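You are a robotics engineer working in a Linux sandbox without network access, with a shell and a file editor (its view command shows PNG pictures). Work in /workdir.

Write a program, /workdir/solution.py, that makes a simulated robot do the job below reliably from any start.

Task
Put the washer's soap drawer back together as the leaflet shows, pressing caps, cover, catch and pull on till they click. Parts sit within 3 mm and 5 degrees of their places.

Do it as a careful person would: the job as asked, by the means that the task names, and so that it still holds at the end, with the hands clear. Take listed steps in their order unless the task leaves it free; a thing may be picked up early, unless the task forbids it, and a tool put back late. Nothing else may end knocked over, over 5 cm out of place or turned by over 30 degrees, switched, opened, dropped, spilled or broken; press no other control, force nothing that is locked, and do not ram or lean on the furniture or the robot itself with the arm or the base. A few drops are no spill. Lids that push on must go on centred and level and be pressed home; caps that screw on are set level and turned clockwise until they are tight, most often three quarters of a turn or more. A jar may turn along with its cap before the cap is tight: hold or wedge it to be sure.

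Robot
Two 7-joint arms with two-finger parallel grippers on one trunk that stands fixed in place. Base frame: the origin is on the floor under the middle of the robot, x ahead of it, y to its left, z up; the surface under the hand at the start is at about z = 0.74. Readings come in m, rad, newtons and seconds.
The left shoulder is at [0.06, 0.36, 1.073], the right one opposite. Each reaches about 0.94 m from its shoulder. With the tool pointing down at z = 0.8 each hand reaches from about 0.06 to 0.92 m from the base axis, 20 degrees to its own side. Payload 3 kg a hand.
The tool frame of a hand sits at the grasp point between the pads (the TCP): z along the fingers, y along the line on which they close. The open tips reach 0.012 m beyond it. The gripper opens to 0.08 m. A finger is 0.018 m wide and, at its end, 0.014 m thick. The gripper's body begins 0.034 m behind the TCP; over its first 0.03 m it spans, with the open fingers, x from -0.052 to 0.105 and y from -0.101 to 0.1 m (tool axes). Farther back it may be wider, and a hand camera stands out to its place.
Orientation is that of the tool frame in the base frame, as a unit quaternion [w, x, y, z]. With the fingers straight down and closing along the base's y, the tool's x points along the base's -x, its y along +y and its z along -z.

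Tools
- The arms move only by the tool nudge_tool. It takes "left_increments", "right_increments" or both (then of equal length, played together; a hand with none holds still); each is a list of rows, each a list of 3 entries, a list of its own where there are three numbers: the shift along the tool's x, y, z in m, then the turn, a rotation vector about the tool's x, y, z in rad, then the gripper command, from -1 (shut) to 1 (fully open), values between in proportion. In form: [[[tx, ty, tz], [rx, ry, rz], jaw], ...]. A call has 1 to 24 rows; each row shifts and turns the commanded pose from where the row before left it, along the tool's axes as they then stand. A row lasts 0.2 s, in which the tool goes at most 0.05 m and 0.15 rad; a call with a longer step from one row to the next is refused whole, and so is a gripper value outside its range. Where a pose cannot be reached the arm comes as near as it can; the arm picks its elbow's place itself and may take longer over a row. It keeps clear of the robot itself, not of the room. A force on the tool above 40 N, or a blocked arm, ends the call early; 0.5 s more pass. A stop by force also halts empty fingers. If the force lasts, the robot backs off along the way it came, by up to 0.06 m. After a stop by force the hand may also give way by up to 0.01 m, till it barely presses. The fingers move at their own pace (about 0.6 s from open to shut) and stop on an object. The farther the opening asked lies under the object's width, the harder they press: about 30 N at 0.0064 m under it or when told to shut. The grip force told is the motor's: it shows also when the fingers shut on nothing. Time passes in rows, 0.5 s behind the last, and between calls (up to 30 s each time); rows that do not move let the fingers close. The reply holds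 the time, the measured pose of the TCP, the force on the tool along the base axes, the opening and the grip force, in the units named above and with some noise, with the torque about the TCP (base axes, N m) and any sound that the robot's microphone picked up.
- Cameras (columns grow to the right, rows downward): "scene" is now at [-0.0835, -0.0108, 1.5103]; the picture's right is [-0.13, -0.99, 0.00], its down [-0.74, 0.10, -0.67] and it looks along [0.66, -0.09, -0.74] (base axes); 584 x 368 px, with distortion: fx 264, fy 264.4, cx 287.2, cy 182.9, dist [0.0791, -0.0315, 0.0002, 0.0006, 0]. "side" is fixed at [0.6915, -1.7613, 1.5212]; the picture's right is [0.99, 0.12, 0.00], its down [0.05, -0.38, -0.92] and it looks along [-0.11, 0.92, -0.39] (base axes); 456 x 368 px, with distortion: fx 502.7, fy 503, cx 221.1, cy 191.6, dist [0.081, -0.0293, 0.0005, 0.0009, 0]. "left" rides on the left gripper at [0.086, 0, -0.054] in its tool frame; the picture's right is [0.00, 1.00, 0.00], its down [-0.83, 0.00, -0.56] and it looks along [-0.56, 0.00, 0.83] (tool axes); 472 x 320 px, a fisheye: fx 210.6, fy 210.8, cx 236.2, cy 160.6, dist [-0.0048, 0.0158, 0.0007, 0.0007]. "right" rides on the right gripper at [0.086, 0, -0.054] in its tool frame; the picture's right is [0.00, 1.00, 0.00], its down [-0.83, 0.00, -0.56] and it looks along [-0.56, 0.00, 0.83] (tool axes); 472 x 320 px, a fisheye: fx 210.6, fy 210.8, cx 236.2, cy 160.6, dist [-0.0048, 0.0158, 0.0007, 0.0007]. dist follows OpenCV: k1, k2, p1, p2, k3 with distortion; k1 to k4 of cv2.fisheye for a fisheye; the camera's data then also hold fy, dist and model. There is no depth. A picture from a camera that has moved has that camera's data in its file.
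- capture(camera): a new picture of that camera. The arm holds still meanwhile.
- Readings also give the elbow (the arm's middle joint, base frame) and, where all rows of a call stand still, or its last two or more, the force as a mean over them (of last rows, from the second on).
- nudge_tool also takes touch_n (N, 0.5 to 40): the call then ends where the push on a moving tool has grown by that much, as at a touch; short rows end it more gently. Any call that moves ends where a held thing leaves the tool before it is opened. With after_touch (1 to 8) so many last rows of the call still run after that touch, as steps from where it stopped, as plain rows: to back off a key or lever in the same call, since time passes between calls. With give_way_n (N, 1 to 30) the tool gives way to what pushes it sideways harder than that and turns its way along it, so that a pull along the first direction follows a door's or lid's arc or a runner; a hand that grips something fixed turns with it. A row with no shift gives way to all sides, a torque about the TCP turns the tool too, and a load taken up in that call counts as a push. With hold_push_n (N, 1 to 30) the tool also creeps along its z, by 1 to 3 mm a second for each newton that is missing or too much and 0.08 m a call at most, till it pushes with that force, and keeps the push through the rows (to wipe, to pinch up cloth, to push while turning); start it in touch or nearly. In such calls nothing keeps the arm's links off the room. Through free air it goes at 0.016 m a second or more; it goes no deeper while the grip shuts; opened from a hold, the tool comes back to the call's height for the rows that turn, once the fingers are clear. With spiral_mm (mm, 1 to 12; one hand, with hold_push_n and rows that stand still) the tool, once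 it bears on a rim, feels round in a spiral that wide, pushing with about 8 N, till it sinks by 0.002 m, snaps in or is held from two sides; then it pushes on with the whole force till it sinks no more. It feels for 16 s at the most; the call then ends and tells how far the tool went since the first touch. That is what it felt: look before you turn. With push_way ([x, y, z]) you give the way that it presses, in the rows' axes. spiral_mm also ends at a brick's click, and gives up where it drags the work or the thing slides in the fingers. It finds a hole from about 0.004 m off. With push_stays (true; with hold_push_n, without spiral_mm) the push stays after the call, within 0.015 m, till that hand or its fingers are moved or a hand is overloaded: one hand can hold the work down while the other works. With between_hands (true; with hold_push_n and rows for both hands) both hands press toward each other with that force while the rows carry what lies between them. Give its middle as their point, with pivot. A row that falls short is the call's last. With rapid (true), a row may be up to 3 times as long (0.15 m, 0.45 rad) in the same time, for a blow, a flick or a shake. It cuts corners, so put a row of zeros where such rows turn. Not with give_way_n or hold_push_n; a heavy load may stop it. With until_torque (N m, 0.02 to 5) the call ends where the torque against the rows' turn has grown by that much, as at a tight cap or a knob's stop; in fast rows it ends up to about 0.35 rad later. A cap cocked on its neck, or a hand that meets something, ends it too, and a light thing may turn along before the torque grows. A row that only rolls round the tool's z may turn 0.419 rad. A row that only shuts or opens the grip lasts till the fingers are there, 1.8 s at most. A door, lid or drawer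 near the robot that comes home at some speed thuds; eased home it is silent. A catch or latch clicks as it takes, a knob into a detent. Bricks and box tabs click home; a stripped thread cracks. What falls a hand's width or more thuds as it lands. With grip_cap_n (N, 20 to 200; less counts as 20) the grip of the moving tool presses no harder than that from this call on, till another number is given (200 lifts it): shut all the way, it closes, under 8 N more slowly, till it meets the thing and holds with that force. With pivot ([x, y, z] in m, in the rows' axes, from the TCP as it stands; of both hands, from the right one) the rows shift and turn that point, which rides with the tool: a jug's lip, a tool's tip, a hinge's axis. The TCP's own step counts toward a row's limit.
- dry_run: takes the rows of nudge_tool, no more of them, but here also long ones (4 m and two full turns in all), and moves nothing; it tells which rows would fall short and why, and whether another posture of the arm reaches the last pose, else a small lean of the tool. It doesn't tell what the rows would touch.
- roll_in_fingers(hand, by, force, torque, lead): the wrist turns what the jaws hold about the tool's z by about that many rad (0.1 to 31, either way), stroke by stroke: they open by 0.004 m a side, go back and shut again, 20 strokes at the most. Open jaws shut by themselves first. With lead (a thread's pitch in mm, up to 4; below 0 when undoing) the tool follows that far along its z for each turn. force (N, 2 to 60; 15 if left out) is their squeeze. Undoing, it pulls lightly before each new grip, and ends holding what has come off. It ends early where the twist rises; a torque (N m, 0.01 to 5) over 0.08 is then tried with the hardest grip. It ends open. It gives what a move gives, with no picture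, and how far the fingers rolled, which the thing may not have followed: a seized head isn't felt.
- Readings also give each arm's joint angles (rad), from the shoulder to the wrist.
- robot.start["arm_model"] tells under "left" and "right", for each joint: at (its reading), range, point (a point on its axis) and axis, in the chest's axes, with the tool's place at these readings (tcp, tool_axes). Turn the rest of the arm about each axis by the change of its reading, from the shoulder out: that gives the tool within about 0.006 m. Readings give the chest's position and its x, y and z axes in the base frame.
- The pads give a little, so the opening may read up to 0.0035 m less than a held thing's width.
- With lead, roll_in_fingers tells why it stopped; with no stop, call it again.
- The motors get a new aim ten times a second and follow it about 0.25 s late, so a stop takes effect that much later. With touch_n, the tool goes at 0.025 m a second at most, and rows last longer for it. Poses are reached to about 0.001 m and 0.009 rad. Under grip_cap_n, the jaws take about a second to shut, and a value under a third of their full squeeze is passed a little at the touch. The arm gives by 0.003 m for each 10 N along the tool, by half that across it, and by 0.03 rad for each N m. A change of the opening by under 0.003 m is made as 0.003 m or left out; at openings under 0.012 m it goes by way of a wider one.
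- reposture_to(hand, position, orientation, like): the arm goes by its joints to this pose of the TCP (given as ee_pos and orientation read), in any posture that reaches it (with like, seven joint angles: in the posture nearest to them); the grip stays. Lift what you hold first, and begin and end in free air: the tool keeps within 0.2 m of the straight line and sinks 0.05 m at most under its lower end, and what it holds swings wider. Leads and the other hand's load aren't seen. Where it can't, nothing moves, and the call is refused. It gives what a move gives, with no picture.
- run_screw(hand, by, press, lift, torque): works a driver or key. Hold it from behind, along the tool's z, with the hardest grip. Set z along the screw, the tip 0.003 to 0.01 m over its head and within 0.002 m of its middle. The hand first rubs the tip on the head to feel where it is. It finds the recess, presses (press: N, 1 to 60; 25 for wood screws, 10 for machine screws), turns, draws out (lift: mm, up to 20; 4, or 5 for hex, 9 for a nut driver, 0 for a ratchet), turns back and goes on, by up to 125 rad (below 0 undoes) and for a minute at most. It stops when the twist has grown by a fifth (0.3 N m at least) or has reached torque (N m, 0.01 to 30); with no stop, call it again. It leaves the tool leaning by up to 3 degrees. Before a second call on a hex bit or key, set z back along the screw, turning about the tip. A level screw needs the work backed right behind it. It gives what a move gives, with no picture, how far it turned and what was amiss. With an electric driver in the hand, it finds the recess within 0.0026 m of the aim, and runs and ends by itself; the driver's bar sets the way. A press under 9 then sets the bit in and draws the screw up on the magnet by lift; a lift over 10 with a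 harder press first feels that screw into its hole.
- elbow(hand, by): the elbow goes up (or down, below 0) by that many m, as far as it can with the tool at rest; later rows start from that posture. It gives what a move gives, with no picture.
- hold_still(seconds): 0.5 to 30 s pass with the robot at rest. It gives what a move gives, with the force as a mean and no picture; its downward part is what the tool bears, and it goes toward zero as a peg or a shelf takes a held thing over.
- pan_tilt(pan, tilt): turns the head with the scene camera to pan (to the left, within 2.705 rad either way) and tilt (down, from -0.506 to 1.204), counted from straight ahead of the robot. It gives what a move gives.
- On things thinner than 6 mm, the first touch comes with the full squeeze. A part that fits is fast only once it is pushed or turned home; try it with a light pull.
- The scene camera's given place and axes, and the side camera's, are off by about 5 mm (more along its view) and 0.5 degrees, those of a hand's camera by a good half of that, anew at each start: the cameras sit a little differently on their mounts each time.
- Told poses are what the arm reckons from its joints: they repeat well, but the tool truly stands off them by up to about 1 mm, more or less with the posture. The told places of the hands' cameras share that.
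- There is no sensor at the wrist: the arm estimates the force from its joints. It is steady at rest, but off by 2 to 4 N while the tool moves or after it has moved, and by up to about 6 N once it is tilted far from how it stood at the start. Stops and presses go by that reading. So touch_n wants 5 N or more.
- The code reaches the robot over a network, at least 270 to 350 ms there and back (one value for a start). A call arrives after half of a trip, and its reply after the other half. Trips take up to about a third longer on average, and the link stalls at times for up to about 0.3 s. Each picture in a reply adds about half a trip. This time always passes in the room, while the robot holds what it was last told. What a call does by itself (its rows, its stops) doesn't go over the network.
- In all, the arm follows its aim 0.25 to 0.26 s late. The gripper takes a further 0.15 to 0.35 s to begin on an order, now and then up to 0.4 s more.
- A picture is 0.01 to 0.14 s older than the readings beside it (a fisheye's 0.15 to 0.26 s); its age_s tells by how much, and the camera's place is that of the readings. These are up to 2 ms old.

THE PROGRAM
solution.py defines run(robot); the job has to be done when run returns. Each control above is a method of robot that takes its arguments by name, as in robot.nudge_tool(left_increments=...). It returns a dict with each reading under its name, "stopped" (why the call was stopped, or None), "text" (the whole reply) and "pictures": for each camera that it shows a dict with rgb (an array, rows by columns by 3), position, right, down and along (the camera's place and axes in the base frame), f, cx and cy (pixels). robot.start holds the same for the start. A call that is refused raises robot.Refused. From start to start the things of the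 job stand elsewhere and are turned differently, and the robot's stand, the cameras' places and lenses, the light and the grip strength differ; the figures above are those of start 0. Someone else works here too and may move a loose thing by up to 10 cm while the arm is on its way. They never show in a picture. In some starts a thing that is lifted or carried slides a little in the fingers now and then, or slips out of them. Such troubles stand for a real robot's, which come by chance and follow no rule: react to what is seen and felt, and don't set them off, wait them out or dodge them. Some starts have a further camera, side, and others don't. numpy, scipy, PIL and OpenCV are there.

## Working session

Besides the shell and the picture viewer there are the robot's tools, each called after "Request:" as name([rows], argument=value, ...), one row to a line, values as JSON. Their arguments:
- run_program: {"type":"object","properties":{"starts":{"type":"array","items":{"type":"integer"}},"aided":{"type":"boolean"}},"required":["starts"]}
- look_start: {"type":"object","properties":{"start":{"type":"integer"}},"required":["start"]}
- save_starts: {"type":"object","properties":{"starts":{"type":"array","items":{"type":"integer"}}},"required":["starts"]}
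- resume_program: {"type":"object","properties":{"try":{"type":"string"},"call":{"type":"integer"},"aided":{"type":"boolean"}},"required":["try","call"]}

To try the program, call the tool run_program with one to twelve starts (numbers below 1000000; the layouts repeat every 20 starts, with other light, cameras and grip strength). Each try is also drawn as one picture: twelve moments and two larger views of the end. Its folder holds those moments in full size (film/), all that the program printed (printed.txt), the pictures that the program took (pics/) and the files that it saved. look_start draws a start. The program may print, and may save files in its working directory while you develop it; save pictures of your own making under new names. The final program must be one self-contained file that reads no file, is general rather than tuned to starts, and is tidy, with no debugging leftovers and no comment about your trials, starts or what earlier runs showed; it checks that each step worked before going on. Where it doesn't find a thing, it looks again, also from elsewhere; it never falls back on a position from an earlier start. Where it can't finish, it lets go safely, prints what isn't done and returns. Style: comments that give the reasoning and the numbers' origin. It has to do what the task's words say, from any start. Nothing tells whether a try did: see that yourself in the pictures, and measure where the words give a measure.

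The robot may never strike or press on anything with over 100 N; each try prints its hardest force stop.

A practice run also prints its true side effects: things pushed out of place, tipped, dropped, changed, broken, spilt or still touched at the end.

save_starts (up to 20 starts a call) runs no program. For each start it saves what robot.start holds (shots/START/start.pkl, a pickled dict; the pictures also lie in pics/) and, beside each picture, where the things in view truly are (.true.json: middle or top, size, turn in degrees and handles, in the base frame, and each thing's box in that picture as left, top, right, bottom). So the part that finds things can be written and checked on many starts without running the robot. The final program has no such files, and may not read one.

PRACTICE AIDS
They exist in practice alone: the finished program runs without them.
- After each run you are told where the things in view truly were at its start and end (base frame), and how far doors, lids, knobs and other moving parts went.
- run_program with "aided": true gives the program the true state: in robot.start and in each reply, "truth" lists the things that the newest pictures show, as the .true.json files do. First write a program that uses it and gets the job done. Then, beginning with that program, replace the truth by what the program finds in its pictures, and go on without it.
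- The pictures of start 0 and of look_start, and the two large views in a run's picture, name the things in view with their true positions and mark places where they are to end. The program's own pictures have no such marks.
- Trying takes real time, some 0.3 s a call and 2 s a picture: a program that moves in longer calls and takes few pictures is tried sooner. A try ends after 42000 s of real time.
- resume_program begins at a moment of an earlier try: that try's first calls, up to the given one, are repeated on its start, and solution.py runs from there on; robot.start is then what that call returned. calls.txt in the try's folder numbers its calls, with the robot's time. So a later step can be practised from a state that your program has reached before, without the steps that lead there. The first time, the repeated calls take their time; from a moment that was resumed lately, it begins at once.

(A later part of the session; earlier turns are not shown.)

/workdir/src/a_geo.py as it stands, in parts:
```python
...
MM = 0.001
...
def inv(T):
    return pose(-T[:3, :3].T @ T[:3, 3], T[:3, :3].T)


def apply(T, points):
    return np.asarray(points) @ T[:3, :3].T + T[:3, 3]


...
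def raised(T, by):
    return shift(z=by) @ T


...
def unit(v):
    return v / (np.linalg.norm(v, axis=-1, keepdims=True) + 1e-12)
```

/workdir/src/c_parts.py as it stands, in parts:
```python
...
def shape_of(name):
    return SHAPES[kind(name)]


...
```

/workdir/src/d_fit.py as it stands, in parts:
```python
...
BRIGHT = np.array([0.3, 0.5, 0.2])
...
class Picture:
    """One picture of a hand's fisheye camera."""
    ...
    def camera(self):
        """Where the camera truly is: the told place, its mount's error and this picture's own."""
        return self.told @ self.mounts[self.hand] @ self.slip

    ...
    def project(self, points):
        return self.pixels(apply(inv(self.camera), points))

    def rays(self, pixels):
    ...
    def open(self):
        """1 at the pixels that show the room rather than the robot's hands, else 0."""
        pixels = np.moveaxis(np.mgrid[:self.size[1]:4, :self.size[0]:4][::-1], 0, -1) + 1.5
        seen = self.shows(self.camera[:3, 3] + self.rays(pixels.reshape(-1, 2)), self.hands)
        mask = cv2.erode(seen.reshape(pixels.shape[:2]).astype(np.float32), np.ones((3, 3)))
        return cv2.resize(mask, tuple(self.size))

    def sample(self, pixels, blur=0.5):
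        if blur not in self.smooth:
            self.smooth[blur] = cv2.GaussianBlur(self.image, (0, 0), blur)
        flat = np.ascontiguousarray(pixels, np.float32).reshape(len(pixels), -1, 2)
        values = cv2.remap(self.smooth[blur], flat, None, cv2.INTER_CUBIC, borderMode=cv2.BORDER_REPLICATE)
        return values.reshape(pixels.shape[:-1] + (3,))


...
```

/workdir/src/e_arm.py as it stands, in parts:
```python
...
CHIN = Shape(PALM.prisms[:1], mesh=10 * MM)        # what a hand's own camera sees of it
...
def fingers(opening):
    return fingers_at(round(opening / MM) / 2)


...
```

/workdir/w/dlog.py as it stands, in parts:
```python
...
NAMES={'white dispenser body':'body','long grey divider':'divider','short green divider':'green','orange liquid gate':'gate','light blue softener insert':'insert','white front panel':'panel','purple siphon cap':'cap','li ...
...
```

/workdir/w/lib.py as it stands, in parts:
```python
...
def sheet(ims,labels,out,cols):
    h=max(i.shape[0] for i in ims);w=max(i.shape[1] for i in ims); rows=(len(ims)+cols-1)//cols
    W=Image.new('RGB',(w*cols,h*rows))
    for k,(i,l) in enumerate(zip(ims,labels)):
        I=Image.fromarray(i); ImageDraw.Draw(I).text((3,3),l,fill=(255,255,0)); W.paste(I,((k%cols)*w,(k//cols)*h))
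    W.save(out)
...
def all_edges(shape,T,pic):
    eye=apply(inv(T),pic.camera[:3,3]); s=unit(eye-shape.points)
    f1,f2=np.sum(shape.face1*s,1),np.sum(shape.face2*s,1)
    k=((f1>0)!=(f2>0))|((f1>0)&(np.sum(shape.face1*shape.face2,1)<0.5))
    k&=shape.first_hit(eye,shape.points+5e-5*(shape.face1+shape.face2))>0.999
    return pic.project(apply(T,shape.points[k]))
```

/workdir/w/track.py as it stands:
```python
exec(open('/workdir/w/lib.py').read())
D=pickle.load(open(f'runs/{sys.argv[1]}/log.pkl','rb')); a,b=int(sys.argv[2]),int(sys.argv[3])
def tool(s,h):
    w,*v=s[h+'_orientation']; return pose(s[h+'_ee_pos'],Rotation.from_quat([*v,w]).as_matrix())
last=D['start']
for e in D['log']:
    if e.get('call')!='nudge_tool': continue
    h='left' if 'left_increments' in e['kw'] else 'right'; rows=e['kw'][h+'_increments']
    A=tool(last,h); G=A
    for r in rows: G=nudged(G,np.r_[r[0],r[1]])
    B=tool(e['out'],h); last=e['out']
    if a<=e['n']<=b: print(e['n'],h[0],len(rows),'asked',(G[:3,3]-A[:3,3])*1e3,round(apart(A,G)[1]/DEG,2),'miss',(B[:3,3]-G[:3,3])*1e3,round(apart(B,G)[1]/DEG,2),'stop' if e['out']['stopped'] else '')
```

Request:
run_program(starts=[19,4,13], aided=true)

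```text
start 19: the program ran to its end; ended at 1286 s after 584 calls; force stops 0; side effects: none; picture: runs/012_start19/film.png
truly, at the start (base frame, m): white dispenser body middle [0.52, 0.016, 0.766], turned 50.0 degrees; long grey divider middle [0.723, 0.469, 0.763], turned -39.0 degrees; short green divider middle [0.508, 0.358, 0.772], turned 3.0 degrees; orange liquid gate middle [0.514, 0.238, 0.776], turned 3.0 degrees; light blue softener insert middle [0.602, -0.308, 0.761], turned 109.0 degrees; white front panel middle [0.64, -0.438, 0.775], turned -87.0 degrees; purple siphon cap middle [0.763, 0.084, 0.749], turned -117.0 degrees; purple siphon cap middle [0.787, -0.113, 0.749], turned 37.0 degrees; light blue softener cover middle [0.732, -0.3, 0.753], turned 61.0 degrees; red release catch middle [0.775, -0.177, 0.751], turned -95.0 degrees; silver drawer pull middle [0.752, 0.145, 0.75], turned 88.0 degrees; wooden drying rack middle [0.546, 0.3, 0.751], turned -87.0 degrees; leaflet middle [0.948, -0.031, 0.873], turned -97.0 degrees
truly, at the end (base frame, m): white dispenser body middle [0.521, 0.017, 0.766], turned 50.0 degrees; long grey divider middle [0.518, 0.014, 0.767], turned -130.0 degrees; short green divider middle [0.514, 0.057, 0.77], turned 51.0 degrees; orange liquid gate middle [0.524, -0.029, 0.774], turned 50.0 degrees; light blue softener insert middle [0.38, -0.28, 0.761], turned -120.0 degrees; white front panel middle [0.64, -0.438, 0.775], turned -87.0 degrees; purple siphon cap middle [0.763, 0.084, 0.749], turned -117.0 degrees; purple siphon cap middle [0.787, -0.113, 0.749], turned 37.0 degrees; light blue softener cover middle [0.732, -0.3, 0.753], turned 61.0 degrees; red release catch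 middle [0.775, -0.177, 0.751], turned -95.0 degrees; silver drawer pull middle [0.752, 0.145, 0.75], turned 88.0 degrees; wooden drying rack middle [0.546, 0.3, 0.751], turned -87.0 degrees
Not fitted: insert, cap1, cap2, cover, catch, panel, pull.

start 4: the program ran to its end; ended at 1076 s after 489 calls; force stops 0; side effects: none; picture: runs/012_start4/film.png
truly, at the start (base frame, m): white dispenser body middle [0.615, 0.001, 0.766], turned -26.0 degrees; long grey divider middle [0.68, 0.152, 0.763], turned -5.0 degrees; short green divider middle [0.627, 0.399, 0.772], turned 10.0 degrees; orange liquid gate middle [0.649, 0.281, 0.776], turned 10.0 degrees; light blue softener insert middle [0.674, -0.275, 0.761], turned -103.0 degrees; white front panel middle [0.696, -0.464, 0.775], turned 157.0 degrees; purple siphon cap middle [0.83, 0.225, 0.749], turned 30.0 degrees; purple siphon cap middle [0.789, 0.072, 0.749], turned 73.0 degrees; light blue softener cover middle [0.845, -0.277, 0.753], turned 159.0 degrees; red release catch middle [0.76, -0.191, 0.751], turned -169.0 degrees; silver drawer pull middle [0.549, -0.189, 0.75], turned -28.0 degrees; wooden drying rack middle [0.672, 0.346, 0.751], turned -80.0 degrees
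truly, at the end (base frame, m): white dispenser body middle [0.615, 0.001, 0.766], turned -26.0 degrees; long grey divider middle [0.611, 0.003, 0.767], turned 154.0 degrees; short green divider middle [0.651, 0.018, 0.77], turned -25.0 degrees; orange liquid gate middle [0.57, -0.011, 0.774], turned -25.0 degrees; light blue softener insert middle [0.381, 0.26, 0.761], turned -60.0 degrees; white front panel middle [0.696, -0.464, 0.775], turned 157.0 degrees; purple siphon cap middle [0.83, 0.225, 0.749], turned 30.0 degrees; purple siphon cap middle [0.789, 0.072, 0.749], turned 73.0 degrees; light blue softener cover middle [0.845, -0.277, 0.753], turned 159.0 degrees; red release catch middle [0.76, -0.191, 0.751], turned -169.0 degrees; silver drawer pull middle [0.549, -0.189, 0.75], turned -28.0 degrees; wooden drying rack middle [0.672, 0.346, 0.751], turned -80.0 degrees
Not fitted: insert, cap1, cap2, cover, catch, panel, pull.

start 13: the program ran to its end; ended at 1442 s after 687 calls; force stops 0; side effects: none; picture: runs/012_start13/film.png
truly, at the start (base frame, m): white dispenser body middle [0.52, -0.105, 0.766], turned -93.0 degrees; long grey divider middle [0.714, 0.292, 0.769], turned -93.0 degrees; short green divider middle [0.646, 0.355, 0.772], turned -3.0 degrees; orange liquid gate middle [0.641, 0.235, 0.776], turned -3.0 degrees; light blue softener insert middle [0.494, -0.336, 0.761], turned 104.0 degrees; white front panel middle [0.686, -0.551, 0.775], turned -152.0 degrees; purple siphon cap middle [0.517, 0.14, 0.749], turned 111.0 degrees; purple siphon cap middle [0.724, 0.143, 0.749], turned 110.0 degrees; light blue softener cover middle [0.649, -0.295, 0.753], turned 14.0 degrees; red release catch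 middle [0.666, -0.166, 0.751], turned 68.0 degrees; silver drawer pull middle [0.717, 0.041, 0.75], turned 117.0 degrees; wooden drying rack middle [0.679, 0.293, 0.751], turned -93.0 degrees
truly, at the end (base frame, m): white dispenser body middle [0.519, -0.107, 0.766], turned -94.0 degrees; long grey divider middle [0.519, -0.102, 0.767], turned 86.0 degrees; short green divider middle [0.547, -0.135, 0.77], turned 86.0 degrees; orange liquid gate middle [0.491, -0.07, 0.774], turned -94.0 degrees; light blue softener insert middle [0.4, 0.319, 0.761], turned -180.0 degrees; white front panel middle [0.686, -0.551, 0.775], turned -152.0 degrees; purple siphon cap middle [0.517, 0.14, 0.749], turned 111.0 degrees; purple siphon cap middle [0.724, 0.143, 0.749], turned 110.0 degrees; light blue softener cover middle [0.649, -0.295, 0.753], turned 14.0 degrees; red release catch middle [0.666, -0.166, 0.751], turned 68.0 degrees; silver drawer pull middle [0.717, 0.041, 0.75], turned 117.0 degrees
Not fitted: insert, cap1, cap2, cover, catch, panel, pull.
```

```bash
cd /workdir && sed -n 1,110p runs/012_start19/out.txt | cut -c1-190
```

```text
[18] survey leaflet:0.93/0.68 body:0.78/0.69
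  [25] locate body 0.75/0.00 moved 3.2 up [-0.  0.  1.] err [ 1.1  0.9 -1. ]
  [25] calibrate fit body moved [-1.8  0.8  1.3 -0.  -0.1 -0.1] sup [0.8  0.84 0.83] [899 855 899] err [-0.6 -0.1  0.3]
  [25] calibrate fit body moved [ 1.9 -0.7  1.3  0.   0.  -0.2] sup [0.71 0.72 0.72] [889 854 893] err [-6.4 -7.   0.3]
  [32] locate body 0.81/0.00 moved 6.1 up [-0.  0.  1.] err [ 1.3  0.1 -5.5]
  [32] calibrate fit body moved [-1.4 -0.1  4.1  0.  -0.  -0.3] sup [0.83 0.82 0.83] [1182  926 1175] err [ 0.5 -1.2 -1.4]
  [32] calibrate fit body moved [ 1.5  0.1  4.  -0.  -0.  -0.2] sup [0.75 0.7  0.75] [1188  927 1196] err [-5.3 -8.1 -1.5]
  mounts [-2.17 -1.79 -1.94  0.06 -0.11  0.19] [-1.   -4.12 -6.06 -0.39  0.02  0.38] table 0.7386
[32] survey rack:0.91/0.27 panel:0.90/0.66 insert:0.81/0.72 cover:0.89/0.31 green:0.77/0.26 gate:0.73/0.40 catch:0.84/0.39 cap1:0.76/0.74 cap2:0.75/0.70 divider:0.69/0.63 pull:0.86/0.62
  [37] locate divider 0.71/0.33 moved 1.0 up [-0.    0.02  1.  ] err [-0.3  0.4  0.4]
  [37] off seat 501.8 up -2.5 89.4° clicked False presses 0
[37] pick divider
  [41] pick fit divider moved [ 1.9 -0.1  1.1 -0.5 -0.6 -0.2] sup [0.74] [381] err [-1.7  1.3  1.5]
  [45] sink left -0.3 xy [-0.1  0.5] 
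  [46] close True 3.4 of 3.6
[47] CARRY divider left pitch 0>0 seat askew False width 4 open 28 t=134
  [49] in fingers 0.62 off nominal [-0.9  0.  -2.6 -0.1 -2.4  0.3] err [1.1 1.2 4.2]
  [49] locate body 0.81/0.00 moved 1.6 up [0. 0. 1.] err [-0.2 -0.4 -0.2]
  [54] in fingers 0.64 off nominal [-1.4  0.2 -2.7  0.2 -0.6  0.2] err [0.6 1.2 4.4]
  [54] align fit divider moved [-2.7  0.1 -3.1  0.4  0.4 -0.1] sup [0.61 0.5 ] [246 309] err [-0.9 -0.7  1.3]
  [54] align fit body moved [-0.4 -0.1  0.5 -0.   0.  -0. ] sup [0.81 0.73] [514 757] err [-0.3 -0.8  0.4]
  [57] in fingers 0.61 off nominal [-1.6  0.1 -2.2  0.  -0.7  0.2] err [-0.   0.5  3.6]
  [57] align fit divider moved [-2.5  0.1 -3.   0.3 -0.1 -0. ] sup [0.61 0.52] [248 307] err [-1.6 -1.4  0.6]
  [57] align fit body moved [-0.5  0.2 -0.2  0.1 -0.   0. ] sup [0.82 0.72] [525 761] err [-0.8 -1.   0.2]
  [61] sink left 0.6 xy [1.5 0.3] stop
  [68] locate body 0.83/0.00 moved 1.1 up [ 0. -0.  1.] err [-1.4 -0.1  0.3]
  [68] locate divider 0.70/0.00 moved 3.4 up [-0.    0.03  1.  ] err [ 1.1 -0.8  3.3]
  [68] off seat 1.4 up 3.1 1.6° clicked False presses 0
[68] PRESS divider
  [74] sink left -3.2 xy [-0.1  0.5] 
  [81] locate body 0.82/0.00 moved 0.7 up [-0.  0.  1.] err [-0.7 -0.3  0.2]
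  [81] locate divider 0.73/0.00 moved 4.1 up [-0.01  0.01  1.  ] err [-0.6 -1.  -0.1]
  [81] off seat 1.1 up -0.3 0.5° clicked False presses 1
[81] DONE divider t=198
  [85] locate green 0.82/0.44 moved 1.4 up [-0.  0.  1.] err [-0.8  0.5  1. ]
  [85] off seat 302.7 up 2.7 47.3° clicked False presses 0
[85] pick green
  [89] pick fit green moved [ 0.2  0.8  0.5 -0.1  0.1 -0.6] sup [0.8] [208] err [-0.6  1.4  1.5]
  [93] sink left -0.0 xy [-0.  -0.1] 
  [94] close True 3.4 of 3.6
[95] CARRY green left pitch 0>0 seat askew False width 4 open 28 t=215
  [97] in fingers 0.73 off nominal [ 0.2  0.4 -0.6 -0.2  2.7  0.1] err [-1.7  1.   2.6]
  [97] locate body 0.84/0.00 moved 0.8 up [-0.  0.  1.] err [-0.4  0.4  0.2]
  [102] in fingers 0.77 off nominal [-0.3  0.   0.6  0.3  0.6  0.2] err [-0.8  0.7  1.2]
  [102] align fit green moved [-0.  -0.7 -0.8  0.3  0.1  0. ] sup [0.74 0.89] [157 111] err [-0.1  0.2  0.5]
  [102] align fit body moved [-0.7 -0.   0.2  0.  -0.1  0.1] sup [0.82 0.79] [1173 1007] err [-0.8 -0.2  0.4]
  [105] in fingers 0.76 off nominal [-0.4  0.2  0.5  0.2  0.8  0.2] err [-1.3  1.1  1. ]
  [105] align fit green moved [ 0.  -0.8 -0.6  0.2  0.1 -0. ] sup [0.75 0.85] [158 108] err [-0.5  0.6  0.4]
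  [105] align fit body moved [ 0.4  0.3  0.1  0.  -0.  -0. ] sup [0.8 0.8] [1164 1007] err [-0.8  0.3  0.4]
  [109] sink left 0.5 xy [ 0.9 -0.1] stop
  [116] locate body 0.83/0.00 moved 0.2 up [ 0. -0.  1.] err [-0.8 -0.5  0.4]
  [116] locate green 0.69/0.00 moved 1.7 up [ 0.06 -0.01  1.  ] err [0.8 1.1 0.6]
  [116] off seat 1.6 up 0.7 3.5° clicked False presses 0
[116] DONE green t=254
  [120] locate gate 0.81/0.74 moved 0.7 up [-0.  0.  1.] err [-0.6  0.2 -0.3]
  [120] off seat 268.9 up 1.3 47.0° clicked False presses 0
[120] pick gate
  [124] pick fit gate moved [ 0.2 -0.1  0.6  0.   0.2 -1.1] sup [0.83] [207] err [-0.3  0.1  0.3]
  [128] sink left 0.7 xy [0. 1.] 
  [129] close True 3.6 of 3.6
[130] CARRY gate left pitch 0>0 seat askew False width 4 open 28 t=271
  [132] in fingers 0.78 off nominal [ 0.3  0.2  0.4  0.4 -1.1  0.2] err [ 0.2 -0.   0.6]
  [132] locate body 0.83/0.00 moved 0.9 up [0. 0. 1.] err [-0.3  0.2  0.6]
  [137] in fingers 0.84 off nominal [-1.4  0.5  1.4  0.3  0.3  0. ] err [0.3 0.3 0.5]
  [137] align fit gate moved [0.  0.3 0.  0.  0.  0. ] sup [0.83 0.91] [210 117] err [0.1 0.5 0.5]
  [137] align fit body moved [-0.2 -0.2 -0.5  0.1 -0.   0. ] sup [0.79 0.77] [895 745] err [-0.2 -0.2  0.1]
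  [141] sink left 43.6 xy [ 0.5 -0.7] stop
  [146] sink left -0.3 xy [1.1 0.5] stop
  [153] locate body 0.83/0.00 moved 0.3 up [0.   0.01 1.  ] err [-0.1  0.   0.3]
  [153] locate gate 0.69/0.00 moved 2.0 up [-0.01  0.02  1.  ] err [-1.4  0.7  0.7]
  [153] off seat 1.9 up 0.6 0.8° clicked False presses 0
[153] DONE gate t=317
  [159] locate insert 0.84/0.84 moved 2.9 up [-0.    0.01 -1.  ] err [ 0.2 -0.1 -0.9]
  [159] off seat 337.2 up -3.4 179.4° clicked False presses 0
[159] pick insert
  [163] pick fit insert moved [-0.4 -0.4  0.5  0.2 -0.4  0.1] sup [0.8] [568] err [-0.1 -0.8 -1.4]
  [167] sink left 0.2 xy [-0.5  0.7] 
  [168] close True 55.3 of 56.0
[169] CARRY insert right pitch 0>34 pass askew False width 56 open 80 t=345
  [176] in fingers 0.73 off nominal [-2.3 -0.1 -0.2  0.4  0.2  0.1] err [ 0.9  1.3 -1.4]
  [176] hand_over fit insert moved [ 2.1 -0.4 -0.9  0.5 -0.2 -0.1] sup [0.88 0.63] [503 534] err [-0.5 -0.4 -0.6]
[178] TROUBLE the other hand missed the part in hand_over<advance<fit_part<run
[198] survey leaflet:0.93/0.00 body:0.83/0.00
[198] survey rack:0.90/0.00 panel:0.91/0.00 cover:0.83/0.00 catch:0.80/0.00 cap1:0.76/0.00 cap2:0.72/0.00 pull:0.81/0.00
[198] CARRY insert right pitch 0>34 pass askew False width 56 open 80 t=420
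  [205] in fingers 0.76 off nominal [-2.4 -0.5 -0.4  0.2  0.2  0. ] err [ 1.3  1.  -1.5]
  [205] hand_over fit insert moved [ 1.9 -0.1 -1.1  0.5 -0.3  0.1] sup [0.87 0.66] [501 510] err [ 0.3 -0.6 -0.6]
[207] TROUBLE the other hand missed the part in hand_over<advance<fit_part<run
[229] survey leaflet:0.88/0.00 body:0.81/0.00
[229] survey rack:0.89/0.00 panel:0.85/0.00 cover:0.87/0.00 catch:0.81/0.00 cap1:0.68/0.00 cap2:0.76/0.00 pull:0.80/0.00
[229] CARRY insert right pitch 0>34 pass askew False width 56 open 80 t=497
  [236] in fingers 0.74 off nominal [-2.4 -0.4 -0.6  0.2  0.3  0. ] err [ 1.4  1.3 -1.2]
  [236] hand_over fit insert moved [ 2.  -0.4 -0.5  0.5 -0.1 -0.2] sup [0.87 0.63] [495 533] err [-0.   0.  -0.5]
[238] TROUBLE the other hand missed the part in hand_over<advance<fit_part<run
[260] survey leaflet:0.93/0.00 body:0.81/0.00
[260] survey rack:0.93/0.00 panel:0.85/0.00 cover:0.88/0.00 catch:0.80/0.00 cap1:0.70/0.00 cap2:0.78/0.00 pull:0.88/0.00
[260] CARRY insert right pitch 0>34 pass askew False width 56 open 80 t=612
  [267] in fingers 0.73 off nominal [-1.8 -0.7 -0.6  0.2  0.3  0.1] err [ 1.4  1.3 -1.1]
  [267] hand_over fit insert moved [ 1.7 -0.3 -1.1  0.3 -0.1 -0.2] sup [0.87 0.66] [501 509] err [ 0.5 -0.4 -0.4]
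[269] TROUBLE the other hand missed the part in hand_over<advance<fit_part<run
[290] survey leaflet:0.92/0.00 body:0.83/0.00
[290] survey rack:0.89/0.00 panel:0.92/0.00 cover:0.84/0.00 catch:0.79/0.00 cap1:0.80/0.00 cap2:0.73/0.00 pull:0.81/0.00
[290] CARRY insert right pitch 0>34 pass askew False width 56 open 80 t=745
  [297] in fingers 0.76 off nominal [-2.1 -0.5 -0.5 -0.1  0.4 -0. ] err [ 1.7  0.9 -1.9]
  [297] hand_over fit insert moved [ 2.  -0.  -0.9  0.6 -0.1 -0.2] sup [0.88 0.64] [499 533] err [ 0.5 -0.7 -0.9]
[299] TROUBLE the other hand missed the part in hand_over<advance<fit_part<run
[321] survey leaflet:0.90/0.00 body:0.81/0.00
[321] survey rack:0.89/0.00 panel:0.86/0.00 cover:0.86/0.00 catch:0.83/0.00 cap1:0.71/0.00 cap2:0.77/0.00 pull:0.83/0.00
[321] CARRY insert right pitch 0>34 pass askew False width 56 open 80 t=859
  [328] in fingers 0.74 off nominal [-1.9 -0.5 -0.5  0.1  0.6  0. ] err [ 1.6  0.9 -1.7]
```

```bash
cd /workdir && cat > w/fits.py <<'EOF'
"""python3 w/fits.py RUN n[:half][:i] ...: overlay of the fits made after these calls (i-th of them)"""
exec(open('/workdir/w/lib.py').read())
def load(run):
    D=pickle.load(open(f'/workdir/runs/{run}/log.pkl','rb')); L=D['log']
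    return D,{e['n']:e for e in L if 'n' in e},L[-1].get('fits',[])
def picture(calls,n,mounts):
    e=calls[n]; h=e['kw']['camera']; p=Picture(e['out']['pictures'][h],h,mounts); p.n=n
    p.hands=[(CHIN,p.tool),(fingers(e['opening']),p.tool)]
    return p
def tile(p,items,c,half,size=400,dots=True):
    d=np.linalg.norm(c-p.camera[:3,3]); z=unit(c-p.camera[:3,3]); x=unit(np.cross(z,(0,0,1))); y=np.cross(z,x)
    g=(np.arange(size)-size/2+.5)*2*half/size
    im=cv2.remap(p.rgb,p.project(c+g[None,:,None]*x+g[:,None,None]*y).astype(np.float32),None,cv2.INTER_CUBIC)
    lo,hi=np.percentile(im,[0.5,99.8]); im=np.clip((im-lo)/(hi-lo+1)*255,0,255).astype(np.uint8)
    for k,(n,T) in enumerate(items if dots else []):
        px=all_edges(shape_of(n),T,p)
        if not len(px): continue
        r=p.rays(px); r=r[r@z>0.1]; Q=p.camera[:3,3]+r*(d/(r@z))[:,None]-c
        for u in np.c_[Q@x,Q@y]*size/(2*half)+size/2-.5:
            if abs(u).max()<2000: cv2.circle(im,(int(u[0]*16),int(u[1]*16)),8,[(255,0,255),(255,255,0),(0,255,255)][k%3],-1,cv2.LINE_AA,4)
    return im
if __name__=='__main__':
    D,calls,fits=load(sys.argv[1]); ims=[];lab=[]
    for a in sys.argv[2:]:
        n,half,i=(a.split(':')+['',''])[:3]
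        f=[f for f in fits if f['n']==int(n)][int(i or -1)]
        for pn,h,cam in f['pics']:
            p=picture(calls,pn,f['mounts']); p.slip=inv(p.camera)@cam
            name,T=f['items'][0]; sh=shape_of(name)
            ims.append(tile(p,f['items'],apply(T,sh.middle),float(half or 0)*MM or 0.03+0.6*np.max(sh.hi-sh.lo))); lab.append(f'{n} pic{pn} {h}')
    sheet(ims,lab,'w/m.png',min(4,len(ims)))
EOF
python3 w/track.py 012_start19 174 179; python3 - <<'EOF'
import pickle
D=pickle.load(open('/workdir/runs/012_start19/log.pkl','rb'))
for e in D['log']:
    if e.get('n') in(177,178): print(e['out']['text'][:900])
EOF
python3 w/fits.py 012_start19 159 176; grep -h -E "TROUBLE|CARRY|DONE" runs/012_start4/out.txt | head -12;  grep -h -E "TROUBLE|CARRY|DONE" runs/012_start13/out.txt | head -24
```

```text
174 l 5 asked [ 20.95 -51.69  -5.98] 0.46 miss [ 0.55 -0.01  0.08] 0.35 
177 l 1 asked [  2.   -11.4   -1.79] 1.15 miss [ 0.1  -0.1   0.29] 0.43 
178 l 7 asked [ 12.37 -32.41  -3.88] 0.43 miss [-7.97 22.01  1.78] 0.33 stop
179 l 9 asked [-35.28  93.03  10.04] 0.0 miss [ 0.08 -0.53  1.06] 0.11 
time: 366.3
left_ee_pos: [0.4872, 0.0337, 0.9731]
left_orientation: [0.529, 0.708, -0.22, 0.413]
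left_ft_force: [3.2, -1.3, 2.0]
left_moment: [0.14, 0.14, 0.0]
left_opening: 0.0236
left_grasp_force: 0.1
left_joint angles: [2.126, -1.061, -1.67, 2.429, 2.182, 0.358, 0.311]
left_elbow: [0.2769, 0.5551, 1.22]
right_ee_pos: [0.5263, -0.0129, 0.9604]
right_orientation: [-0.352, 0.036, 0.741, 0.57]
right_ft_force: [-1.4, -0.5, -0.2]
right_moment: [-0.35, 0.01, -0.25]
right_opening: 0.0553
right_grasp_force: 26.5
right_joint angles: [-0.3, 0.651, 0.661, 1.955, 1.07, 1.354, -0.23]
right_elbow: [0.3069, -0.3829, 1.2851]
left joints allow a turn about the tool's z of: [4.538, -2.793]
chest position: [0.0, -0.0002, 1.073]
chest axes: [[1.0, -0.0001, 0.0], [0.0001, 1.0, 0.0001], [0.0, -0.0001, 1.0]]
head pan, tilt: [0.052, 0.86]
time: 368.0
left_ee_pos: [0.4916, 0.0233, 0.971]
left_orientation: [0.528, 0.708, -0.22, 0.413]
left_ft_force: [3.2, -1.9, 3.3]
left_moment: [0.27, 0.23, 0.15]
left_opening: 0.0236
left_grasp_force: 0.0
left_joint angles: [2.171, -1.049, -1.689, 2.402, 2.201, 0.372, 0.304]
left_elbow: [0.2852, 0.5442, 1.222]
right_ee_pos: [0.5271, -0.0145, 0.9595]
right_orientation: [-0.352, 0.036, 0.741, 0.57]
right_ft_force: [-1.4, -1.0, -2.2]
right_moment: [-0.05, 0.11, -0.29]
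right_opening: 0.0553
right_grasp_force: 27.0
right_joint angles: [-0.3, 0.654, 0.658, 1.951, 1.066, 1.358, -0.23]
right_elbow: [0.3082, -0.3841, 1.2839]
left joints allow a turn about the tool's z of: [4.538, -2.793]
chest position: [0.0, 0.0, 1.073]
chest axes: [[1.0, 0.0, 0.0], [0.0, 1.0, -0.0001], [0.0, 0.0001, 1.0]]
head pan, tilt: [0.052, 0.86]
stopped in row 4 (left hand): the force on the tool changed by as much as was a
[47] CARRY divider left pitch 0>0 seat askew False width 4 open 28 t=135
[71] DONE divider t=185
[85] CARRY green left pitch 0>0 seat askew False width 4 open 28 t=201
[106] DONE green t=245
[120] CARRY gate left pitch 0>0 seat askew False width 4 open 28 t=263
[141] DONE gate t=308
[156] CARRY insert right pitch 0>-34 pass askew False width 56 open 80 t=331
[164] TROUBLE the other hand missed the part in hand_over<advance<fit_part<run
[184] CARRY insert right pitch 0>-34 pass askew False width 56 open 80 t=404
[192] TROUBLE the other hand missed the part in hand_over<advance<fit_part<run
[216] CARRY insert right pitch 0>-34 pass askew False width 56 open 80 t=496
[217] TROUBLE the hand was stopped on its way in follow<travel<hand_over<advance
[48] CARRY divider left pitch 0>0 seat askew False width 4 open 28 t=145
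[80] CARRY divider left pitch 0>0 seat askew False width 4 open 28 t=206
[115] CARRY divider left pitch 0>0 seat askew False width 4 open 28 t=262
[150] CARRY divider left pitch 0>0 seat askew False width 4 open 28 t=318
[199] DONE divider t=392
[213] CARRY green left pitch 0>0 seat askew False width 4 open 28 t=410
[235] DONE green t=453
[249] CARRY gate left pitch 0>0 seat askew False width 4 open 28 t=470
[270] DONE gate t=512
[287] CARRY insert right pitch 0>5 pass askew False width 56 open 80 t=548
[296] TROUBLE the other hand missed the part in hand_over<advance<fit_part<run
[317] CARRY insert right pitch 0>5 pass askew False width 56 open 80 t=671
[326] TROUBLE the other hand missed the part in hand_over<advance<fit_part<run
[347] CARRY insert right pitch 0>34 pass askew False width 56 open 80 t=799
[355] TROUBLE the other hand missed the part in hand_over<advance<fit_part<run
[377] CARRY insert right pitch 0>34 pass askew False width 56 open 80 t=906
[385] TROUBLE the other hand missed the part in hand_over<advance<fit_part<run
[405] CARRY insert right pitch 0>34 pass askew False width 56 open 80 t=998
[413] TROUBLE the other hand missed the part in hand_over<advance<fit_part<run
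[434] CARRY insert right pitch 0>34 pass askew False width 56 open 80 t=1100
[442] TROUBLE the other hand missed the part in hand_over<advance<fit_part<run
[462] CARRY insert right pitch 0>34 pass askew False width 56 open 80 t=1187
[470] TROUBLE the other hand missed the part in hand_over<advance<fit_part<run
[490] CARRY insert right pitch 0>34 pass askew False width 56 open 80 t=1269
```

View /workdir/w/m.png

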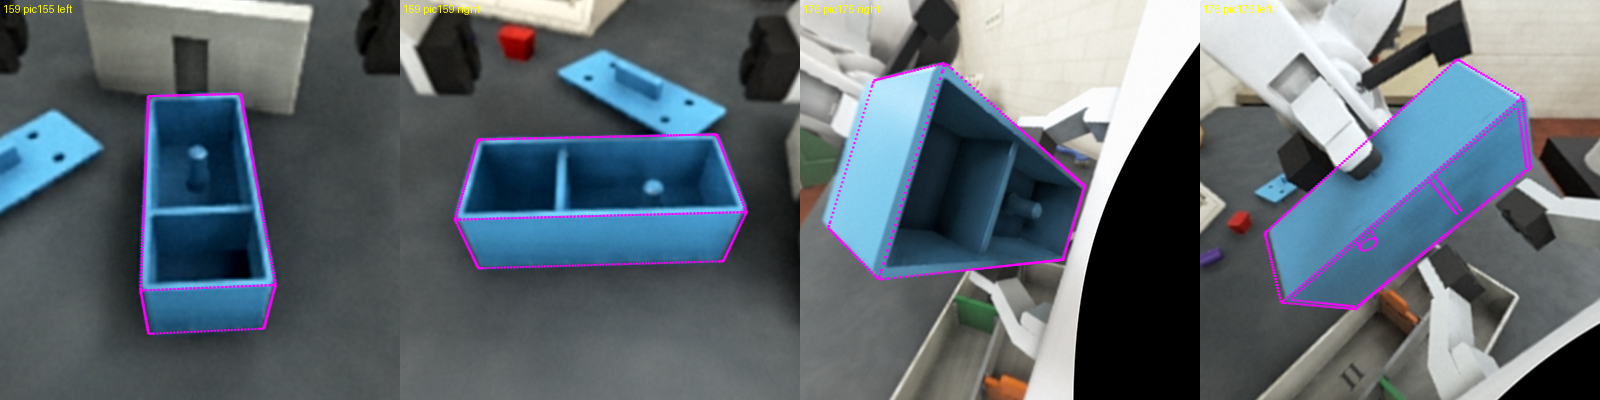

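```bash
cd /workdir && sed -n 9,75p runs/012_start13/out.txt | grep -v "body" | cut -c1-170; grep -B1 -A3 "\[217\]" runs/012_start4/out.txt | cut -c1-250; python3 w/fits.py 012_start13 38 55:140:-2 70 
```

```text
[32] survey rack:0.72/0.35 panel:0.90/0.64 insert:0.89/0.79 cover:0.89/0.28 green:0.81/0.58 gate:0.81/0.11 catch:0.85/0.36 cap1:0.76/0.70 cap2:0.76/0.71 divider:0.79/0.58
  [37] locate divider 0.71/0.57 moved 0.6 up [0. 0. 1.] err [-1.2 -0.9 -1.9]
  [37] off seat 434.9 up -0.1 1.2° clicked False presses 0
[37] pick divider
  [42] pick fit divider moved [-1.4  0.1  1.1 -0.3  0.6  0. ] sup [0.72] [281] err [-1.4 -2.1 -0.8]
  [46] sink left 0.3 xy [-0.7 -0.9] 
  [47] close True 3.3 of 3.6
[48] CARRY divider left pitch 0>0 seat askew False width 4 open 28 t=145
  [51] in fingers 0.73 off nominal [ 1.8  0.4 -3.  -1.3  1.9 -0.1] err [0.6 5.  2.2]
  [56] in fingers 0.72 off nominal [-0.8  0.3 -4.5 -0.7 -0.5  0. ] err [0.2 1.9 4.1]
  [56] align fit divider moved [ 2.9 -0.4 -3.1 -0.6  0.2  0. ] sup [0.7  0.56] [198 302] err [-0.2 -1.2  1.1]
  [59] in fingers 0.73 off nominal [-0.9  0.4 -5.  -0.4 -0.8  0. ] err [0.7 2.4 3.4]
  [59] align fit divider moved [ 3.1 -0.3 -3.4 -0.4 -0.   0. ] sup [0.68 0.45] [193 305] err [ 0.4 -0.7  0.1]
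  [63] sink left 2.3 xy [0.4 0.1] stop
  [70] locate divider 0.65/0.00 moved 5.9 up [-0.    0.01  1.  ] err [2.3 1.1 3.3]
  [70] off seat 3.1 up 5.0 0.9° clicked False presses 0
[70] pick divider
  [74] pick fit divider moved [-0.8 -2.4 -0.1 -0.6  0.  -0.1] sup [0.7] [277] err [0.2 2.  3.2]
  [78] sink left -0.4 xy [0.2 1.2] 
  [79] close True 3.3 of 3.6
[80] CARRY divider left pitch 0>0 seat askew False width 4 open 28 t=206
  [82] in fingers 0.71 off nominal [-1.6  0.2 -1.9 -0.5  2.7 -0. ] err [0.1 1.4 4.8]
  [87] in fingers 0.73 off nominal [-4.6  0.2 -4.1  0.1 -0.1  0.1] err [-0.5 -0.9  7. ]
  [87] align fit divider moved [-0.9  0.1 -0.5  0.2  1.   0. ] sup [0.7  0.26] [193 304] err [-0.4 -0.4  6.5]
  [90] in fingers 0.70 off nominal [-0.6  0.4 -1.5 -0.5 -0.1 -0.1] err [0.  1.8 4.6]
  [90] align fit divider moved [ 1.4 -0.1 -3.2 -0.2  1.2  0. ] sup [0.69 0.45] [191 303] err [-0.1 -0.2  1.4]
  [93] in fingers 0.73 off nominal [-0.6  0.4 -0.9 -0.5  0.1 -0.1] err [-0.   1.7  4.3]
  [93] align fit divider moved [ 2.9 -0.3 -3.9 -0.4  0.3  0. ] sup [0.64 0.54] [191 308] err [-0.3 -1.3  0.4]
  [98] sink left 1.4 xy [-0.1 -0.7] stop
  [105] locate divider 0.66/0.00 moved 5.9 up [-0.01  0.02  1.  ] err [2.2 1.4 3.2]
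  [105] off seat 3.3 up 4.9 1.3° clicked False presses 0
[105] pick divider
  [109] pick fit divider moved [-0.3 -3.5  0.3 -2.  -0.6  0. ] sup [0.69] [383] err [-0.4  2.1  3.5]
  [113] sink left 0.0 xy [0.4 0.8] 
  [114] close True 3.3 of 3.6
[115] CARRY divider left pitch 0>0 seat askew False width 4 open 28 t=262
  [117] in fingers 0.74 off nominal [-2.3  0.7 -1.4 -1.   3.3 -0.1] err [-0.2  0.9  4.5]
  [122] in fingers 0.73 off nominal [ 0.7  0.5  1.9 -1.2  0.8 -0.1] err [1.2 3.1 1.7]
  [122] align fit divider moved [ 3.9 -0.7 -3.1 -0.7 -0.7 -0. ] sup [0.64 0.77] [200 301] err [ 0.6 -0.6 -1.2]
  [125] in fingers 0.70 off nominal [-3.1  0.1 -1.3 -0.3  0.3 -0. ] err [ 0.3 -0.4  4.9]
  [125] align fit divider moved [ 0.  -0.1 -2.7 -0.   1.9  0. ] sup [0.7  0.41] [189 309] err [ 0.1 -1.2  2.1]
  [128] in fingers 0.71 off nominal [-2.5  0.4 -1.5 -0.4  0.6 -0.2] err [ 0.  -0.4  5. ]
  [128] align fit divider moved [-1.1  0.3 -0.9  0.3  1.8  0. ] sup [0.73 0.27] [182 305] err [ 0.2 -0.   4.2]
  [133] sink left 5.9 xy [-0.2 -0.9] stop
  [140] locate divider 0.66/0.00 moved 7.9 up [-0.    0.02  1.  ] err [2.5 2.  4.5]
  [140] off seat 5.1 up 6.0 1.2° clicked False presses 0
[140] pick divider
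  [144] pick fit divider moved [ 0.  -2.6  0.  -0.8 -0.3 -0.1] sup [0.67] [279] err [0.2 2.3 4.5]
  [148] sink left 0.0 xy [-0.1  0.2] 
  [149] close True 3.3 of 3.6
[150] CARRY divider left pitch 0>0 seat askew False width 4 open 28 t=318
  [152] in fingers 0.72 off nominal [-2.3 -0.1  2.6 -0.2  4.2  0.1] err [0.2 1.4 2.1]
[216] CARRY insert right pitch 0>-34 pass askew False width 56 open 80 t=496
  [217] heard thud
  [217] STOP stopped in row 23 (right hand): the held thing left the tool; the commanded pose is now the measured one
[217] TROUBLE the hand was stopped on its way in follow<travel<hand_over<advance
[218] TROUBLE the part slipped out of the fingers in play<follow<park<survey
[236] survey leaflet:0.94/0.00 body:0.78/0.00
[236] survey rack:0.90/0.00 panel:0.92/0.00 insert:0.79/0.68 cover:0.88/0.00 catch:0.85/0.00 cap1:0.74/0.00 cap2:0.75/0.00 pull:0.85/0.00Traceback (most recent call last):
  File "/workdir/w/fits.py", line 26, in <module>
    f=[f for f in fits if f['n']==int(n)][int(i or -1)]
      ~~~~~~~~~~~~~~~~~~~~~~~~~~~~~~~~~~~^^^^^^^^^^^^^^
IndexError: list index out of range
```

```bash
cd /workdir && python3 w/fits.py 012_start13 56:60:-2 70:60 && cp w/m.png w/m1.png && python3 - <<'EOF'
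exec(open('/workdir/w/fits.py').read().split("if __name__")[0])
D,calls,fits=load('012_start13'); ims=[]
for n,i in((56,0),(56,-2),(70,-1)):
    f=[f for f in fits if f['n']==n][i]
    for pn,h,cam in f['pics']:
        p=picture(calls,pn,f['mounts']); p.slip=inv(p.camera)@cam; name,T=f['items'][0]
        ims.append(tile(p,f['items'][:1],apply(T,(0.0,0,0.03)),0.075,520,dots=(n,i)!=(56,0)))
sheet([ims[i] for i in(0,2,4,1,3,5)],['']*6,'w/m.png',3)
EOF
```

```text
(no output)
```

View /workdir/w/m.png

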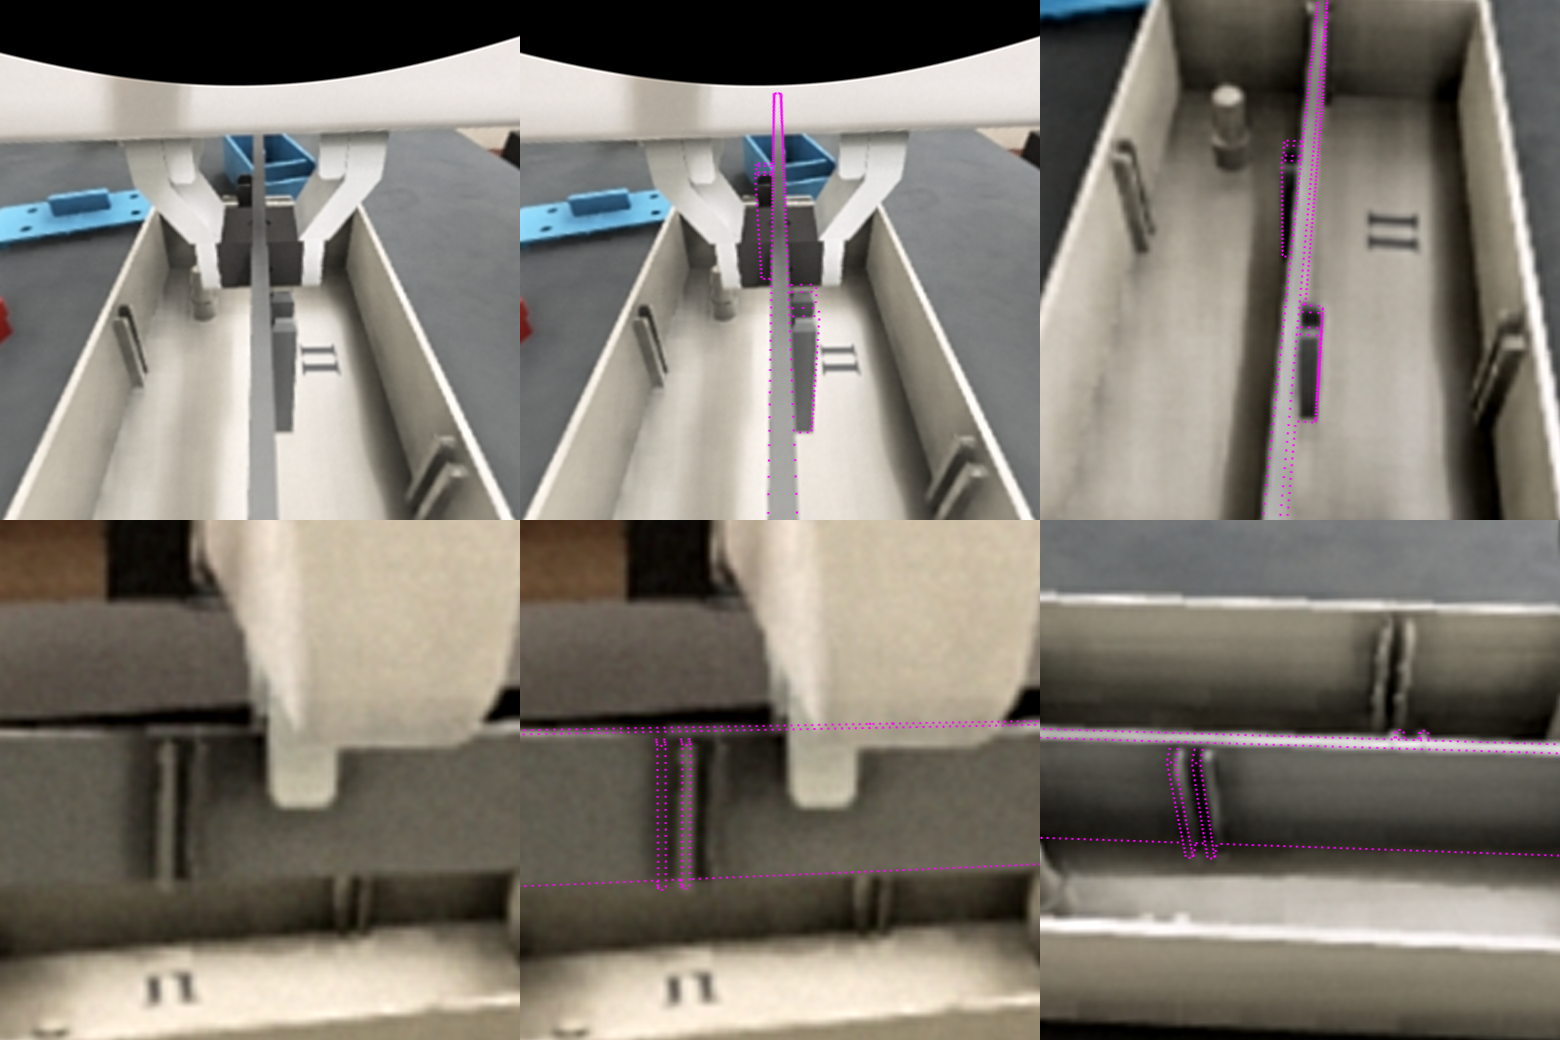

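```bash
cd /workdir && python3 - <<'EOF'
exec(open('/workdir/w/fits.py').read().split("if __name__")[0])
for run,n,name in(('012_start13',51,'divider'),('012_start19',49,'divider'),('012_start4',49,'divider'),('012_start19',97,'green'),('012_start19',132,'gate')):
    D,calls,fits=load(run); f=[f for f in fits if f['n']==n][0]
    pn,h,cam=f['pics'][0]; p=picture(calls,pn,f['mounts']); T=f['items'][0][1]
    t=[t for t in calls[pn]['out']['truth'] if NAMES.get(t['name'])==name][0]
    st=[s for s in D['log'][-1]['states'] if s['n']<n][-1]
    sh=shape_of(name); dz=t['centre'][2]-apply(T,sh.middle)[2]
    U=raised(T,dz); out=[]
    eye=apply(inv(U),p.camera[:3,3]); ax=0 if name=='divider' else 1
    for a in np.linspace(15,(100 if ax==0 else 10),4)*np.sign(eye[ax]):
        y=np.linspace(-5,5,201); P=np.zeros((201,3)); P[:,ax]=a; P[:,1-ax]=y; P[:,2]=sh.hi[2]*1e3
        v=p.sample(p.project(apply(U,P*MM))[None])[0]@BRIGHT; g=np.abs(np.gradient(v))
        i,j=np.argmax(g[:95]),105+np.argmax(g[105:]); out.append((round(y[j]-y[i],2),round(np.linalg.norm(P[100]*MM-eye)*1e3)))
    print(run,name,t['size'],'dz',round(dz*1e3,1),out)
EOF
```

```text
012_start13 divider [0.232, 0.015, 0.046] dz -2.2 [(np.float64(4.1), 87), (np.float64(3.5), 66), (np.float64(3.55), 53), (np.float64(3.55), 53)]
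012_start19 divider [0.232, 0.015, 0.046] dz -4.2 [(np.float64(4.35), 91), (np.float64(4.4), 71), (np.float64(4.35), 58), (np.float64(6.95), 58)]
012_start4 divider [0.232, 0.015, 0.046] dz -3.8 [(np.float64(3.85), 90), (np.float64(3.5), 67), (np.float64(3.8), 50), (np.float64(4.05), 46)]
012_start19 green [0.004, 0.056, 0.051] dz -2.6 [(np.float64(4.2), 91), (np.float64(4.25), 92), (np.float64(4.35), 94), (np.float64(4.3), 95)]
012_start19 gate [0.004, 0.056, 0.06] dz -0.6 [(np.float64(4.15), 91), (np.float64(4.3), 92), (np.float64(4.25), 93), (np.float64(4.25), 95)]
```

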